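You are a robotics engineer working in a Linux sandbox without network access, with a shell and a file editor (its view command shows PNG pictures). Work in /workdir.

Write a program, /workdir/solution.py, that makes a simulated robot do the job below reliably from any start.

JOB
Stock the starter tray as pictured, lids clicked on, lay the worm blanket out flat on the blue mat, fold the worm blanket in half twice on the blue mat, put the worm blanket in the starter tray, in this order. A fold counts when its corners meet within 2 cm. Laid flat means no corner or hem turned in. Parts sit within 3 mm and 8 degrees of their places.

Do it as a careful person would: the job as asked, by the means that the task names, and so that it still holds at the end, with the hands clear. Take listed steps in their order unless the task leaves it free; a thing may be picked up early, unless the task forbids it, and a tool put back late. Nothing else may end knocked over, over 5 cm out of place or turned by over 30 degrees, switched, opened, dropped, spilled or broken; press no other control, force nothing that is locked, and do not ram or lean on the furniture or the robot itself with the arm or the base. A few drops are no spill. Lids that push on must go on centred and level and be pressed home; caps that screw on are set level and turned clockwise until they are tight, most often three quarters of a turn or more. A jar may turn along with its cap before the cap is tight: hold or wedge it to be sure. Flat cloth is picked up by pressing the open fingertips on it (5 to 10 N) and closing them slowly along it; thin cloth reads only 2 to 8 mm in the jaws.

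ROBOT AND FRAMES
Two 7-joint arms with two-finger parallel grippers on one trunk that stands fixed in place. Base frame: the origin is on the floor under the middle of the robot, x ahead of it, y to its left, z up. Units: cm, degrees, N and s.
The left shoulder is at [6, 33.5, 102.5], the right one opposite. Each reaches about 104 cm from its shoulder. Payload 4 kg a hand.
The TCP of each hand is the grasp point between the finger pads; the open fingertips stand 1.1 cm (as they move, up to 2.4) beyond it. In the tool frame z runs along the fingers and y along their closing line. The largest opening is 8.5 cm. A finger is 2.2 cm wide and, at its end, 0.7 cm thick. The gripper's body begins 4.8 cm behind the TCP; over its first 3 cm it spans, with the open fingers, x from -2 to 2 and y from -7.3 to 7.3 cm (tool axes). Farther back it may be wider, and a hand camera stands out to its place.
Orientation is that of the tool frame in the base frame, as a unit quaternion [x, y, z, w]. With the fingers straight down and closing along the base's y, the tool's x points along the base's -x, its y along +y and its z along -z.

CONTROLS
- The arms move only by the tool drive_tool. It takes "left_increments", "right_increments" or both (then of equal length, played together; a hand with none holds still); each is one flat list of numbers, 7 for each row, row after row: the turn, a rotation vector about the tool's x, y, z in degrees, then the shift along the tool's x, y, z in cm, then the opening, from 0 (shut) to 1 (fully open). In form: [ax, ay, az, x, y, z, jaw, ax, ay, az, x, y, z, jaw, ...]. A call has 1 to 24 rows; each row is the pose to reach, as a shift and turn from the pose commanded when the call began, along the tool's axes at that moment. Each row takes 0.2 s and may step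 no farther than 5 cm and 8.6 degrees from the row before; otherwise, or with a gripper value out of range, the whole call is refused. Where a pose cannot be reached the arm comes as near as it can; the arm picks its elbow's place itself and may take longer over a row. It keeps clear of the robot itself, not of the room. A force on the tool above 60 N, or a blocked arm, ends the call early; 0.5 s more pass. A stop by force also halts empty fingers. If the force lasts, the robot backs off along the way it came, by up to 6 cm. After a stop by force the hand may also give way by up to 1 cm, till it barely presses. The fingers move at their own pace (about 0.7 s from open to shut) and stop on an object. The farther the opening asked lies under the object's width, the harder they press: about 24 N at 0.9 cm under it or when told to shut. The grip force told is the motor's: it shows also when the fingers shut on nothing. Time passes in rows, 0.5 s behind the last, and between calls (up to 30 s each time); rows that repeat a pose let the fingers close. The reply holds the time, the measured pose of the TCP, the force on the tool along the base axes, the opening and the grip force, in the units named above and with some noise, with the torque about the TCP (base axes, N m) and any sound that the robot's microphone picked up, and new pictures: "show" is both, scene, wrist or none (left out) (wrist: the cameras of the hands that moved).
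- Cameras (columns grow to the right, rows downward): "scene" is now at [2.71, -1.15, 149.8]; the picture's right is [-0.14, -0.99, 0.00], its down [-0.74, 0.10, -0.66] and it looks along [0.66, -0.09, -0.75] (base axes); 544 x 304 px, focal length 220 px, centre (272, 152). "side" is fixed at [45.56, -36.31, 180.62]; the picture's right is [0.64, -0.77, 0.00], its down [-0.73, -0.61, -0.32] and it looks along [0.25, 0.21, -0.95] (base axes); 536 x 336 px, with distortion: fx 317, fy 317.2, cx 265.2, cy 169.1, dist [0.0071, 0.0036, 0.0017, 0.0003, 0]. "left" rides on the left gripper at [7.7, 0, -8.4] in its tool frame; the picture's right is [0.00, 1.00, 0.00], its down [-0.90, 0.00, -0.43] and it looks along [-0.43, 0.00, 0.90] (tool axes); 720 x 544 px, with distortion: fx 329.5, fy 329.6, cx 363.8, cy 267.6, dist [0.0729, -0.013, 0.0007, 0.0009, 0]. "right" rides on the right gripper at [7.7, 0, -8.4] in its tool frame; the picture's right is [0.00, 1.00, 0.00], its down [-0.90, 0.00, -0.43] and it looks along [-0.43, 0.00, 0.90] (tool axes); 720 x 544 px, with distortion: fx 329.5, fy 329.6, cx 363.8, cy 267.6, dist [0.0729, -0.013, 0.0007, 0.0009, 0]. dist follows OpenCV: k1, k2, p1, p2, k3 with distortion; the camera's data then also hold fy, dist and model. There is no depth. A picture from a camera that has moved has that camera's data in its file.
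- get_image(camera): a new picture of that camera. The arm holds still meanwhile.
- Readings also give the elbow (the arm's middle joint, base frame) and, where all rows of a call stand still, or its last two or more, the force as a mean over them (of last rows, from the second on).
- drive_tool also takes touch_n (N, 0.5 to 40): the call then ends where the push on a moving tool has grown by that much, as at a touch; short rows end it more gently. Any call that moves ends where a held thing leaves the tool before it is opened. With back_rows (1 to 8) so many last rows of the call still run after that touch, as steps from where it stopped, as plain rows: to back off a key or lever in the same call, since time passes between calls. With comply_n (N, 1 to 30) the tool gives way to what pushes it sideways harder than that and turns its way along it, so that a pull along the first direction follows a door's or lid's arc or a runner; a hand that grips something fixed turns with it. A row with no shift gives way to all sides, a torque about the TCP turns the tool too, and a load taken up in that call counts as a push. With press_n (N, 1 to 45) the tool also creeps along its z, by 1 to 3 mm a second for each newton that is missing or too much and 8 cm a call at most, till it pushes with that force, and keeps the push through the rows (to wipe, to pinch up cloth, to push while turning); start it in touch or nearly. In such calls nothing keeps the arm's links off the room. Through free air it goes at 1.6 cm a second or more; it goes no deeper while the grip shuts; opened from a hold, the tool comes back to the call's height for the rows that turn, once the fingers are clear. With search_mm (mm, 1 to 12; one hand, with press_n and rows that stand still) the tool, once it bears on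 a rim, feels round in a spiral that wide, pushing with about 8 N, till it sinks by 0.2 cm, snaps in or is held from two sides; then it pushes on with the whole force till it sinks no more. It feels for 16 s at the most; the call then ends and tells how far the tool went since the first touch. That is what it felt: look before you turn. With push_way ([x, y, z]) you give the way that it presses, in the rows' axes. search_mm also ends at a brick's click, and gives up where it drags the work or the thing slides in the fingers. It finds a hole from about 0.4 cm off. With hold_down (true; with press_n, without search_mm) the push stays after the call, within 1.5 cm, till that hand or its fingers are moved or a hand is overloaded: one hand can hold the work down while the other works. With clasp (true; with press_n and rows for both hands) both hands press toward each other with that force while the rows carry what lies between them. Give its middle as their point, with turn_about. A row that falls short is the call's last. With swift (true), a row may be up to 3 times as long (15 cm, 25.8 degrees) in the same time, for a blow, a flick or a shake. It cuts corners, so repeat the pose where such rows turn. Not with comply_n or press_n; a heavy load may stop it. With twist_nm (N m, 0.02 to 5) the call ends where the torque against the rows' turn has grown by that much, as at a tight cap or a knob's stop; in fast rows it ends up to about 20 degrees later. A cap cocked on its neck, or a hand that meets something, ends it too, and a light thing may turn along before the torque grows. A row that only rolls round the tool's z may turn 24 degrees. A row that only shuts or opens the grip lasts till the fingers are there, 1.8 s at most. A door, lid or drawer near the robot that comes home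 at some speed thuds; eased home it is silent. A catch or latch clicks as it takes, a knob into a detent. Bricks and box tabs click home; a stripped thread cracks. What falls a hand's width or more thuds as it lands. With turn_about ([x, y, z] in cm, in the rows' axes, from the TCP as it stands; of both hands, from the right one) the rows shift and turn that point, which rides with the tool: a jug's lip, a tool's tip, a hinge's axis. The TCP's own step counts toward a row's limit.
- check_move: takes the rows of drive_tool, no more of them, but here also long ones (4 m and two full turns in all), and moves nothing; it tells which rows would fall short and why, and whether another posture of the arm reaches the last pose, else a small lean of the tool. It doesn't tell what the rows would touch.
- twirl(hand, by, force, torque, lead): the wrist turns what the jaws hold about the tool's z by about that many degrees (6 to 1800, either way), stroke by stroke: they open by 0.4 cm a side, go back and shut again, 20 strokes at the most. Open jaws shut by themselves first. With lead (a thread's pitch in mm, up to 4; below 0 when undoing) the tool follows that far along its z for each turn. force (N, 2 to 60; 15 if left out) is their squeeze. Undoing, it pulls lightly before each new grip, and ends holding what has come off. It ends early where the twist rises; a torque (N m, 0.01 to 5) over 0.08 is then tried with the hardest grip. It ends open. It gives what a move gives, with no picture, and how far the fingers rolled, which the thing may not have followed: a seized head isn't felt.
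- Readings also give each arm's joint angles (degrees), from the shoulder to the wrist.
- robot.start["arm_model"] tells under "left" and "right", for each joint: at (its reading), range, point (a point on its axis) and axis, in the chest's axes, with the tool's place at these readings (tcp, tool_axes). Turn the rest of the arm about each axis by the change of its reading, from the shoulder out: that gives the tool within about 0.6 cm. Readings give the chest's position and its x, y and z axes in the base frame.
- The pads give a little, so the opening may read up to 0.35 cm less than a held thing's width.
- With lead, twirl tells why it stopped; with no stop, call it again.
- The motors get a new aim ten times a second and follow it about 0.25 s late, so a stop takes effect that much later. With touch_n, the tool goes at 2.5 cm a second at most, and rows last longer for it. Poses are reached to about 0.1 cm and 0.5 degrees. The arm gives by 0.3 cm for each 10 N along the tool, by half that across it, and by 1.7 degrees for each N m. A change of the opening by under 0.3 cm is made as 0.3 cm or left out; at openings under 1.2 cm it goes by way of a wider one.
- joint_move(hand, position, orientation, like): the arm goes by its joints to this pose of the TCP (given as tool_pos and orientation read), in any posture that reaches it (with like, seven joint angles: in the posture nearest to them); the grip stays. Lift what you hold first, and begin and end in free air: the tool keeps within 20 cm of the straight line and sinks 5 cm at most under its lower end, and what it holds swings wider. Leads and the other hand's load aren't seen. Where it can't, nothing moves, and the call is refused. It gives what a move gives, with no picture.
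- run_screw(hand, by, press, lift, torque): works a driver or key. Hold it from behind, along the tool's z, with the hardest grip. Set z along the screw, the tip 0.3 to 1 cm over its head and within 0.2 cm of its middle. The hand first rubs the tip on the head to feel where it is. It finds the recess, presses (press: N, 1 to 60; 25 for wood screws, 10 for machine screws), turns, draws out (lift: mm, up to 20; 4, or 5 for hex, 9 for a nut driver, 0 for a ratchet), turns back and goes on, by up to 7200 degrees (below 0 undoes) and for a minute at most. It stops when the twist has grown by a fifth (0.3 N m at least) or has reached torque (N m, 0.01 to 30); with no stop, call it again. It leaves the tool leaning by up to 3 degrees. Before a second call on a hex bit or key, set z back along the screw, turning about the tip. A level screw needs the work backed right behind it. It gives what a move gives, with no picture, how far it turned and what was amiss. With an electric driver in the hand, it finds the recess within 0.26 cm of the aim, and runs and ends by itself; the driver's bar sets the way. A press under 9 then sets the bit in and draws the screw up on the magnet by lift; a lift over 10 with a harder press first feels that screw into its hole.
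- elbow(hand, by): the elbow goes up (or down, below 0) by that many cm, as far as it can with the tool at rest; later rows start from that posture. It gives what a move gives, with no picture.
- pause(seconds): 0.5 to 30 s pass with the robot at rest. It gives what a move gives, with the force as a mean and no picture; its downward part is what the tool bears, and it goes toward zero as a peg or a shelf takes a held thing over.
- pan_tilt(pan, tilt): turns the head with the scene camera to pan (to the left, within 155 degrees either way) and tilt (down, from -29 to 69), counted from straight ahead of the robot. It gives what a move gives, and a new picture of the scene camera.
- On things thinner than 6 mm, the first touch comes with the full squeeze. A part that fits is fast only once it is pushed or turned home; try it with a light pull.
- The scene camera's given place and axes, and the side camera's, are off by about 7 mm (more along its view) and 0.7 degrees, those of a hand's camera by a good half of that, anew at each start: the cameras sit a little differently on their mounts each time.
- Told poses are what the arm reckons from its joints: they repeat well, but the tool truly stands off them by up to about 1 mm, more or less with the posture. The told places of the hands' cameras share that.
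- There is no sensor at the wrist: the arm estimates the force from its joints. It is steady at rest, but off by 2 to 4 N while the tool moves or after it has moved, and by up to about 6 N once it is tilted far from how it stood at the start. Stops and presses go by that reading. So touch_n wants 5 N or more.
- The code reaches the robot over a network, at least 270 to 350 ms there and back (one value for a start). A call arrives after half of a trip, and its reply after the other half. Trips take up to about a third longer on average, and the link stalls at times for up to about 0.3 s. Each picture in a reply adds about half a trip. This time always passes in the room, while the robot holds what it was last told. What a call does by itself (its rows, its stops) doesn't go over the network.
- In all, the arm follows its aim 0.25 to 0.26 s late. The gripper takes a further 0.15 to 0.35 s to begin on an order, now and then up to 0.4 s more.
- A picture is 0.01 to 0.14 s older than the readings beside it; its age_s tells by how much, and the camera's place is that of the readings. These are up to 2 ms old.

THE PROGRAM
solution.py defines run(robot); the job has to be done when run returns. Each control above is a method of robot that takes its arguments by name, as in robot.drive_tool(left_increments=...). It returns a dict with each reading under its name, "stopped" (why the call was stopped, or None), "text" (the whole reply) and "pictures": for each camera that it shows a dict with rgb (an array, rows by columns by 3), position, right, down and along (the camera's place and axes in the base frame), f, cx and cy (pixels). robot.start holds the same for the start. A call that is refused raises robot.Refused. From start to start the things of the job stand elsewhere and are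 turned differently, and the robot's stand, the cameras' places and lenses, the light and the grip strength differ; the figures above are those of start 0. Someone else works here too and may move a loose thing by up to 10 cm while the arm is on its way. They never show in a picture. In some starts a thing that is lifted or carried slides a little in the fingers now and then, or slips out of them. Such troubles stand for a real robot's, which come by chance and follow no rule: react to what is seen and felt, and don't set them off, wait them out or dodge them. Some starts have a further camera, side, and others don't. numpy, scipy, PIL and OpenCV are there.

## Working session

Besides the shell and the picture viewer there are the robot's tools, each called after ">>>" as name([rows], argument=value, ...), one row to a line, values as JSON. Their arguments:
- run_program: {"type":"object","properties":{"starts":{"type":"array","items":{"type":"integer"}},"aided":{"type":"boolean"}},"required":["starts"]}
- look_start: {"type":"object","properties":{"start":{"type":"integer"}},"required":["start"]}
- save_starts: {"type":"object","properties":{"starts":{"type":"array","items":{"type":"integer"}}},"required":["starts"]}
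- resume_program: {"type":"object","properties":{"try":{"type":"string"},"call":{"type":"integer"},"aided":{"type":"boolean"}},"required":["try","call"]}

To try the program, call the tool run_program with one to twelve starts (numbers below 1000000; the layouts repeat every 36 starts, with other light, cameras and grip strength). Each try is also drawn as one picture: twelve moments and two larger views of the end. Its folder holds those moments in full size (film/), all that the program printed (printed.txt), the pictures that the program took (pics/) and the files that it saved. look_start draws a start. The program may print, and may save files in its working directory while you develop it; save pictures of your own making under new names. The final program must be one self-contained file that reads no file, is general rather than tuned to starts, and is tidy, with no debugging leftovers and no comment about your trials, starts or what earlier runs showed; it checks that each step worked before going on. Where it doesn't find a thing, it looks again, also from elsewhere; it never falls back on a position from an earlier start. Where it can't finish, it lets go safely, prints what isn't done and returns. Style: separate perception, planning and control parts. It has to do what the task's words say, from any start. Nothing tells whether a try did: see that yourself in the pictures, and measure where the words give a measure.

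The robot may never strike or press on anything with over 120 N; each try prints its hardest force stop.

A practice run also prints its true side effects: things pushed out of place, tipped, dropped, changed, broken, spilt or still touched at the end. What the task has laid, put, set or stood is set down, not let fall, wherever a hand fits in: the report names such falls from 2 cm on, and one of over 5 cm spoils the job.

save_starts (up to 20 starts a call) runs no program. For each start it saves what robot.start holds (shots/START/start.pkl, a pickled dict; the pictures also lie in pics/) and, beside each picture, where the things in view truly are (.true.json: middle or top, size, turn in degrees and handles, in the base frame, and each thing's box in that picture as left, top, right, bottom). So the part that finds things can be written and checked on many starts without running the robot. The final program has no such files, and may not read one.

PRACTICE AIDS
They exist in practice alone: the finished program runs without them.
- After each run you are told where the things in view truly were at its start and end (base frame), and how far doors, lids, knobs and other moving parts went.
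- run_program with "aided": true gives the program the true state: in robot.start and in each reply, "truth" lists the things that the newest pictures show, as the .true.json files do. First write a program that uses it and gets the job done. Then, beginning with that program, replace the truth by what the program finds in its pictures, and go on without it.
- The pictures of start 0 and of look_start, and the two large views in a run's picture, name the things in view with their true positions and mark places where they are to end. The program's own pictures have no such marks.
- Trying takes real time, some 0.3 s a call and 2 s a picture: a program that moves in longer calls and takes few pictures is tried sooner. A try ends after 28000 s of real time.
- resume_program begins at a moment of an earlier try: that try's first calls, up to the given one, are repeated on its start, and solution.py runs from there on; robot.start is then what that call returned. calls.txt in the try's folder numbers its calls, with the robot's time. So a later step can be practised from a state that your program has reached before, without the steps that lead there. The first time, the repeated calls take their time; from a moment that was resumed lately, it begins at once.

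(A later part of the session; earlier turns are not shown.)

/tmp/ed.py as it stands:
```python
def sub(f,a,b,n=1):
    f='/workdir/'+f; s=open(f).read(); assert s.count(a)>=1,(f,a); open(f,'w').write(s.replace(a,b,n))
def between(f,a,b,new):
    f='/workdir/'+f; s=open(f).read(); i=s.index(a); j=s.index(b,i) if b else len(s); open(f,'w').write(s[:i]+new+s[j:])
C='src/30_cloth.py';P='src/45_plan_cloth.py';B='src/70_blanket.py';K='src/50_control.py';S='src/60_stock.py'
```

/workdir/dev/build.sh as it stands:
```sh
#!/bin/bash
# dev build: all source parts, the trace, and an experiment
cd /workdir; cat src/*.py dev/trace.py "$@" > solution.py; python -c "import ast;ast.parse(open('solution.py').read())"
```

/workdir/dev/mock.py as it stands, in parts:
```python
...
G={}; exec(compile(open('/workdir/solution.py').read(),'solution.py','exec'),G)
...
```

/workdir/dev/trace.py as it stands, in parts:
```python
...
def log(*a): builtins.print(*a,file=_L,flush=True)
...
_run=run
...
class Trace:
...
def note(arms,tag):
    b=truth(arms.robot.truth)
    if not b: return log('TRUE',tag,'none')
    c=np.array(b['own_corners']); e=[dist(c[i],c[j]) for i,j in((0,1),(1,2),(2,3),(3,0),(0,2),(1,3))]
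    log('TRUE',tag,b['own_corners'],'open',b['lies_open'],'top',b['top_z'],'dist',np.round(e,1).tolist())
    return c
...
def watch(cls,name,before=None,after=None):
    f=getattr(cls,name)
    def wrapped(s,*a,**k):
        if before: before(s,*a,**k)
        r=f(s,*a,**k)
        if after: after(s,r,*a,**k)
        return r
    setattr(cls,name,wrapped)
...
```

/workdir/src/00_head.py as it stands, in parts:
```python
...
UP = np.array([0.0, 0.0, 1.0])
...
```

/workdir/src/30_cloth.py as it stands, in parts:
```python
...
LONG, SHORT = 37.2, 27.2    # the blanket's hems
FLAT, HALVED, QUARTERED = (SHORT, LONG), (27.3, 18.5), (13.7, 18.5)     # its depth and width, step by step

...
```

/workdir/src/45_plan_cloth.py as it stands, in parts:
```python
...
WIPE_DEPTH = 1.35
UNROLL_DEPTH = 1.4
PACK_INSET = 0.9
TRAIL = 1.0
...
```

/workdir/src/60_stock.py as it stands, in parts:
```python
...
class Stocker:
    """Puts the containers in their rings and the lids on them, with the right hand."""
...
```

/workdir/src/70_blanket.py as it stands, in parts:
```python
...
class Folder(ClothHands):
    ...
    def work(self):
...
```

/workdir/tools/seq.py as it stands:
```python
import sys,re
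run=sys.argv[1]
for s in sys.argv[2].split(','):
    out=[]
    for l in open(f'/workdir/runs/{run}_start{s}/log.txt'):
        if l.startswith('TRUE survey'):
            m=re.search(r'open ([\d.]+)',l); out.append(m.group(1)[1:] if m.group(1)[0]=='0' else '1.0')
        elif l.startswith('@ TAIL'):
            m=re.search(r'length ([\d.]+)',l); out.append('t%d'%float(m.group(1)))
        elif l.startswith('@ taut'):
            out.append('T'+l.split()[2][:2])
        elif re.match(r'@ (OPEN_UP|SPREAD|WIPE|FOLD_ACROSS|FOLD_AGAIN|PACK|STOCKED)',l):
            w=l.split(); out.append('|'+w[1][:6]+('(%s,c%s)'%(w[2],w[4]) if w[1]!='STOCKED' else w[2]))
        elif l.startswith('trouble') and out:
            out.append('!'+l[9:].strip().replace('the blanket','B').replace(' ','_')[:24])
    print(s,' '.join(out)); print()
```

```bash
cd /workdir; python - <<'E'
exec(open('/tmp/ed.py').read())
sub(C,"(13.7, 18.5)","(13.9, 18.5)")
sub('tools/seq.py',"WIPE|","STROKE|")
sub('tools/seq.py',"""w=l.split(); out.append('|'+w[1][:6]+""","""w=l.split(); out.append('|'+(w[1][:6] if w[1]!='STROKE' else w[5][:4]+w[5][9:11])+""")
E
cat > exp/v30.py <<'E'
import random
def main(robot):
    rng=random.Random(int(100*robot.start["left_tool_pos"][0])+30); G=globals()
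    stock=Stocker.stock
    def tolerant(s):
        try: stock(s)
        except Trouble as e: log('@ STOCK GAVE UP',e,s.filled)
    Stocker.stock=tolerant
    def vary(cls,name,**choices):
        def before(s,*a):
            for k,v in choices.items(): G[k]=rng.choice(v)
            log('@ VAR',{k:G[k] for k in choices})
        watch(cls,name,before=before)
    vary(Folder,'spread',TRAIL=[1.0,0.0],WIPE_DEPTH=[1.35,2.2])
    vary(Folder,'smooth',UNROLL_DEPTH=[1.4,-0.4])
    vary(Folder,'pack',PACK_INSET=[0.7,1.1])
    t=Trace(robot); _run(t); note(t.arms,'END')
    while t.folder.done==4 and 'mock' not in __import__('os').getcwd():
        t.folder.done=t.folder.openings=t.folder.body=0; t.folder.work(); log('done'); note(t.arms,'END')
E
dev/build.sh exp/v30.py; cat dev/mock.py | head -120
```

```text
# kinematic stand-in that draws a scripted blanket; only to catch slips in the code
import sys,os,pickle,numpy as np,cv2
from scipy.spatial.transform import Rotation as Rot
os.makedirs('/tmp/mock',exist_ok=True); os.chdir('/tmp/mock')
G={}; exec(compile(open('/workdir/solution.py').read(),'solution.py','exec'),G)
SH={'f1s':[(57,-4),(80.2,-4),(80.2,14.4),(57,14.4)],'tail':[(62,2),(68,18),(62,30),(56,18)],'tailr':[(62,8),(68,-8),(62,-16),(56,-8)],'heap':[(60,0),(63,-3),(70,2),(74,10),(68,18),(61,14)],'strip':[(60,-13),(65,5),(60,27),(54,8)],'tri':[(56,-15),(75,0),(68,6),(74,14),(56,26)],
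 'skew':[(55,-10),(81,-10),(80,26),(62,25),(55,15)],'near':[(55.7,-9),(82.9,-9),(82.9,28.2),(57.4,26.6)],'flat':[(55.7,-9),(82.9,-9),(82.9,28.2),(55.7,28.2)],'f1':[(55,-4),(82.2,-4),(82.2,14.4),(55,14.4)],'f2':[(58.6,-4),(72,-4),(72,14.4),(58.6,14.4)],'bay':[(71.5,-35.5),(84.8,-35.5),(84.8,-17),(71.5,-17)]}
class R:
    class Refused(Exception): pass
    def __init__(s,seq):
        s.p={'left':np.array([52.85,12.69,100.75]),'right':np.array([44.,-31,104])}; s.R={h:Rot.from_quat([0,1,0,0]).as_matrix() for h in s.p}; s.j={h:8.5 for h in s.p}; s.t=0; s.seq=list(seq); s.cur=seq[0]; s.start=s.rep(); s.worst=0
    def rep(s):
        d=dict(t=s.t,stopped=None,text='t: 0')
        for h in s.p: d.update({h+'_tool_pos':np.round(s.p[h],2).tolist(),h+'_orientation':Rot.from_matrix(s.R[h]).as_quat().tolist(),h+'_wrist_force':[0,0,0],h+'_gripper_width':round(max(s.j[h],0.3),2),h+'_grip_force':0,h+'_joint angles':[0]*7})
        c=SH[s.cur]; d['truth']=[dict(name='worm blanket',own_corners=[[*c[i%len(c)],74.3] for i in (2,2,3,3)],lies_open=1,top_z=75)]
        return d
    def joint_move(s,hand,position,orientation,like=None): s.p[hand]=np.array(position,float); s.R[hand]=Rot.from_quat(orientation).as_matrix(); return s.rep()
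    def check_move(s,**k): return dict(text='every row is in reach')
    def pause(s,seconds): return s.rep()
    def drive_tool(s,**k):
        for h in s.p:
            if h+'_increments' in k:
                a=np.array(k[h+'_increments']).reshape(-1,7); assert 1<=len(a)<=24; b=np.vstack([np.zeros(7),a])
                assert np.linalg.norm(np.diff(b[:,3:6],axis=0),axis=1).max()<=5.0
                r=Rot.from_rotvec(b[:,:3],degrees=True); assert np.degrees((r[:-1].inv()*r[1:]).magnitude()).max()<=8.6
                for row in a:
                    w=np.linalg.norm(s.p[h]+s.R[h]@row[3:6]-31*(s.R[h]@Rot.from_rotvec(row[:3],degrees=True).as_matrix())[:,2]-G['SHOULDER'][h])
                    if w>71.5: G['log']('   FAR',h,round(w,1),s.p[h]+s.R[h]@row[3:6])
                s.p[h]=s.p[h]+s.R[h]@a[-1,3:6]; s.R[h]=s.R[h]@r[-1].as_matrix(); s.j[h]=a[-1,6]*8.5
        s.t+=len(a)*0.2+1; return s.rep()
    def get_image(s,camera):
        if camera=='scene': return s.rep()
        h=camera; R=s.R[h]; d=dict(position=s.p[h]+R@[7.7,0,-8.4],right=R@[0,1,0],down=R@[-.9028,0,-.43],along=R@[-.43,0,.9028],f=329.5,cx=363.8,cy=267.6)
        f=sys._getframe()
        while f and f.f_code.co_name not in('survey','survey_bay','show_tail'): f=f.f_back
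        if f and s.seq: s.cur=s.seq.pop(0)
        if s.cur=='f1' and s.j['left']<1: s.cur='f1s'
        u,v=np.meshgrid(np.arange(720),np.arange(544)); ray=d['along']+((u-363.8)/329.5)[...,None]*d['right']+((v-267.6)/329.5)[...,None]*d['down']
        P=d['position']+ray*((74.2-d['position'][2])/np.minimum(ray[...,2],-.01))[...,None]
        T=np.full((1200,1400,3),200,np.uint8); g=lambda q:np.round((np.array(q,float)[:,::-1]-[-60,10])*10).astype(np.int32)
        cv2.fillPoly(T,[g([(53.5,-12),(89.5,-12),(89.5,31),(53.5,31)])],(50,90,160)); cv2.fillPoly(T,[g(SH[s.cur])],(170,125,80))
        d['rgb']=cv2.remap(T,((P[...,1]+60)*10).astype(np.float32),((P[...,0]-10)*10).astype(np.float32),1); r=s.rep(); r['pictures']={h:d}; return r
def stock(s): s.rings={c:np.array([x,-42.8,74.35]) for c,x in zip(G['KIT'],(85.7,80.6,75.5,70.4))}; s.filled={c:2 for c in s.rings}
G['Stocker'].stock=stock; G['Stocker'].follow_tray=lambda s:None
G['run'](R(sys.argv[1].split(',')))
```

```bash
cd /workdir; timeout 550 python dev/mock.py heap,tail,skew,near,near,near,flat,flat,f1,f2,bay 2>&1 | tail -20; grep -v "^[0-9]" /tmp/mock/log.txt | cut -c1-220 | tail -80
```

```text
TRUE pinched [[80, 26, 74.3], [80, 26, 74.3], [62, 25, 74.3], [62, 25, 74.3]] open 1 top 75 dist [0.0, 18.0, 0.0, 18.0, 18.0, 18.0]
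@ taut 35.7 l[69.5 26.3 92.2] w0.3 r[69.5 -9.4 92.2] w0.3 [array([0, 0, 0]), array([0, 0, 0])]
TRUE laid [[80, 26, 74.3], [80, 26, 74.3], [62, 25, 74.3], [62, 25, 74.3]] open 1 top 75 dist [0.0, 18.0, 0.0, 18.0, 18.0, 18.0]
@ laid l[82.7 27.3 74.8] w0.3 r[82.7 -8.3 74.8] w0.3
TRUE survey [[82.9, 28.2, 74.3], [82.9, 28.2, 74.3], [57.4, 26.6, 74.3], [57.4, 26.6, 74.3]] open 1 top 75 dist [0.0, 25.6, 0.0, 25.6, 25.6, 25.6]
@ SEEN t116 cover 0.930 len [25.3, 35.3, 26.9, 36.9] skew 2.3 gap [0.1, 0.1, 0.1, 0.1, 0.1, 0.1, 0.1, 0.0] mis [1.9, 18.4, 18.4] at [69.8, 8.9] 0 true [0.2, 0.2, 35.5, 37.0] tin [-0.3, -0.3, -0.3, -0.3] z [0.0, 0.0, 0.0,
@ VAR {'UNROLL_DEPTH': 1.4}
@ STROKE t116 call 56 wipe l[59.1 24.8]by[-2.7  2.3] r[57.5 -7.3]by[-1.1 -1.3]
TRUE survey [[82.9, 28.2, 74.3], [82.9, 28.2, 74.3], [57.4, 26.6, 74.3], [57.4, 26.6, 74.3]] open 1 top 75 dist [0.0, 25.6, 0.0, 25.6, 25.6, 25.6]
@ SEEN t130 cover 0.930 len [25.3, 35.3, 26.9, 36.9] skew 2.3 gap [0.1, 0.1, 0.1, 0.1, 0.1, 0.1, 0.1, 0.0] mis [1.9, 18.4, 18.4] at [69.8, 8.9] 0 true [0.2, 0.2, 35.5, 37.0] tin [-0.3, -0.3, -0.3, -0.3] z [0.0, 0.0, 0.0,
@ VAR {'UNROLL_DEPTH': 1.4}
@ STROKE t130 call 63 wipe l[59.1 24.8]by[-2.7  2.3] r[57.5 -7.3]by[-1.1 -1.3]
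TRUE survey [[82.9, 28.2, 74.3], [82.9, 28.2, 74.3], [57.4, 26.6, 74.3], [57.4, 26.6, 74.3]] open 1 top 75 dist [0.0, 25.6, 0.0, 25.6, 25.6, 25.6]
@ SEEN t145 cover 0.930 len [25.3, 35.3, 26.9, 36.9] skew 2.3 gap [0.1, 0.1, 0.1, 0.1, 0.1, 0.1, 0.1, 0.0] mis [1.9, 18.4, 18.4] at [69.8, 8.9] 0 true [0.2, 0.2, 35.5, 37.0] tin [-0.3, -0.3, -0.3, -0.3] z [0.0, 0.0, 0.0,
@ VAR {'UNROLL_DEPTH': -0.4}
@ STROKE t145 call 70 gathering l[80.  25.3]by[-3. -3.] r[80.  -6.1]by[-3.  3.]
TRUE survey [[82.9, 28.2, 74.3], [82.9, 28.2, 74.3], [55.7, 28.2, 74.3], [55.7, 28.2, 74.3]] open 1 top 75 dist [0.0, 27.2, 0.0, 27.2, 27.2, 27.2]
@ SEEN t161 cover 0.981 len [26.9, 36.9, 26.9, 36.9] skew 0.0 gap [0.1, 0.1, 0.1, 0.1, 0.0, 0.0, 0.1, 0.0] mis [0.3, 18.4, 18.4] at [69.3, 9.5] 0 true [0.2, 0.2, 37.0, 37.0] tin [-0.3, -0.3, -0.3, -0.3] z [0.0, 0.0, 0.0,
@ FOLD_ACROSS t161 call 77
TRUE survey [[82.9, 28.2, 74.3], [82.9, 28.2, 74.3], [55.7, 28.2, 74.3], [55.7, 28.2, 74.3]] open 1 top 75 dist [0.0, 27.2, 0.0, 27.2, 27.2, 27.2]
@ SEEN t163 cover 0.981 len [26.9, 36.9, 26.9, 36.9] skew 0.0 gap [0.1, 0.1, 0.1, 0.1, 0.0, 0.0, 0.1, 0.0] mis [0.3, 18.4, 18.4] at [69.3, 9.5] 0 true [0.2, 0.2, 37.0, 37.0] tin [-0.3, -0.3, -0.3, -0.3] z [0.0, 0.0, 0.0,
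@ aim l edge [82.7  9.9] in 180 d2.0 yaw 0 op4.0 | r edge [55.8  9.9] in -0 d1.3 yaw 0 op4.0
@ edge [82.75  9.85] -> [82.93  9.85]
@ edge [55.85  9.85] -> [55.77  9.85]
@ close [82.9  9.9] | [55.8  9.9]
@ held l[81.2  9.8 75.6] w0.3 r[57.   9.8 75.6] w0.3
TRUE pinched [[82.9, 28.2, 74.3], [82.9, 28.2, 74.3], [55.7, 28.2, 74.3], [55.7, 28.2, 74.3]] open 1 top 75 dist [0.0, 27.2, 0.0, 27.2, 27.2, 27.2]
TRUE laid [[82.9, 28.2, 74.3], [82.9, 28.2, 74.3], [55.7, 28.2, 74.3], [55.7, 28.2, 74.3]] open 1 top 75 dist [0.0, 27.2, 0.0, 27.2, 27.2, 27.2]
@ laid l[81.  -2.5 75.1] w0.3 r[56.6 -2.5 75.1] w0.3
   FAR left 71.9 [80.93 -3.47 89.33]
@ FOLD_AGAIN t190 call 91
TRUE survey [[82.2, 14.4, 74.3], [82.2, 14.4, 74.3], [55, 14.4, 74.3], [55, 14.4, 74.3]] open 1 top 75 dist [0.0, 27.2, 0.0, 27.2, 27.2, 27.2]
@ SEEN t194 cover 0.484 len [26.9, 18.2, 26.9, 18.2] skew 0.0 gap [0.1, 0.1, 0.0, 0.1, 0.0, 0.0, 0.0, 0.0] mis [19.0, 0.4, 13.0] at [68.6, 5.2] 0
@ setback 0.0 (0/0.0)
@ setback 0.0 (0/0.0)
@ setback 0.0 (0/0.0)
@ setback 0.0 (0/0.0)
@ gap 0.00 [0. 0.]
@ aim l edge [68.6 14.4] in -90 d-0.65 yaw -90 op3.8
@ edge [68.6  14.35] -> [68.6  14.23]
@ edge [68.6  13.23] -> [68.6  14.11]
@ close [68.6 14.2]
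@ held l[68.6 13.4 75.6] w0.3 r[ 51.6 -22.  101.4] w8.5
TRUE pinched [[82.2, 14.4, 74.3], [82.2, 14.4, 74.3], [55, 14.4, 74.3], [55, 14.4, 74.3]] open 1 top 75 dist [0.0, 27.2, 0.0, 27.2, 27.2, 27.2]
@ breadth 22.8
@ aim r edge [68.6 -3.8] in 90 d1.3 yaw 90 op3.8
@ edge [68.6  -3.85] -> [68.6  -3.97]
@ close [68.6 -4. ]
@ held l[68.6 13.4 76.9] w0.3 r[68.6 -2.7 75.6] w0.3
TRUE pinched [[80.2, 14.4, 74.3], [80.2, 14.4, 74.3], [57, 14.4, 74.3], [57, 14.4, 74.3]] open 1 top 75 dist [0.0, 23.2, 0.0, 23.2, 23.2, 23.2]
TRUE laid [[80.2, 14.4, 74.3], [80.2, 14.4, 74.3], [57, 14.4, 74.3], [57, 14.4, 74.3]] open 1 top 75 dist [0.0, 23.2, 0.0, 23.2, 23.2, 23.2]
@ laid l[60.  13.5 75.1] w0.3 r[60.  -2.8 75.1] w0.3
@ VAR {'PACK_INSET': 0.7}
@ PACK t241 call 115
TRUE survey [[72, 14.4, 74.3], [72, 14.4, 74.3], [58.6, 14.4, 74.3], [58.6, 14.4, 74.3]] open 1 top 75 dist [0.0, 13.4, 0.0, 13.4, 13.4, 13.4]
@ SEEN t250 cover 0.237 len [13.2, 18.2, 13.2, 18.2] skew 0.0 gap [0.1, 0.1, 0.1, 0.1, 0.0, 0.0, 0.0, 0.0] mis [19.0, 14.1, 0.7] at [65.3, 5.2] 0
@ setback 0.0 (0/0.0)
@ setback 0.0 (0/0.0)
@ setback 0.0 (0/0.0)
@ setback 0.0 (0/0.0)
@ gap 0.00 [ 0. -0.]
@ aim l corner [58.7 14.4] in -0 d0.5 yaw -90 op3.6 | r corner [58.7 -3.8] in -0 d0.5 yaw 90 op3.6
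@ edge [58.75 12.15] -> [58.55 12.15]
@ edge [60.75 14.35] -> [60.75 14.39]
@ edge [58.75 -1.65] -> [58.51 -1.65]
@ edge [60.75 -3.85] -> [60.75 -3.95]
@ close [58.5 14.4] | [58.5 -3.9]
@ held l[60.6 13.6 75.7] w0.3 r[60.5 -2.5 75.7] w0.3
TRUE pinched [[72, 14.4, 74.3], [72, 14.4, 74.3], [58.6, 14.4, 74.3], [58.6, 14.4, 74.3]] open 1 top 75 dist [0.0, 13.4, 0.0, 13.4, 13.4, 13.4]
TRUE laid [[72, 14.4, 74.3], [72, 14.4, 74.3], [58.6, 14.4, 74.3], [58.6, 14.4, 74.3]] open 1 top 75 dist [0.0, 13.4, 0.0, 13.4, 13.4, 13.4]
@ laid l[ 72.2 -18.2  75.4] w0.3 r[ 72.3 -34.5  75.3] w0.3
TRUE survey_bay [[84.8, -17, 74.3], [84.8, -17, 74.3], [71.5, -17, 74.3], [71.5, -17, 74.3]] open 1 top 75 dist [0.0, 13.3, 0.0, 13.3, 13.3, 13.3]
@ SEEN t288 cover 0.229 len [12.9, 18.0, 12.9, 18.0] skew 0.0 gap [0.0, 0.0, 0.1, 0.1, 0.0, 0.0, 0.0, 0.0] mis [19.2, 14.4, 1.0] at [78.1, -26.3] 0
@ setback 0.0 (0/0.0)
@ setback 0.0 (0/0.0)
@ setback 0.0 (0/0.0)
@ setback 0.0 (0/0.0)
@ gap 0.00 [ 0. -0.]
done
TRUE END [[84.8, -17, 74.3], [84.8, -17, 74.3], [71.5, -17, 74.3], [71.5, -17, 74.3]] open 1 top 75 dist [0.0, 13.3, 0.0, 13.3, 13.3, 13.3]
```

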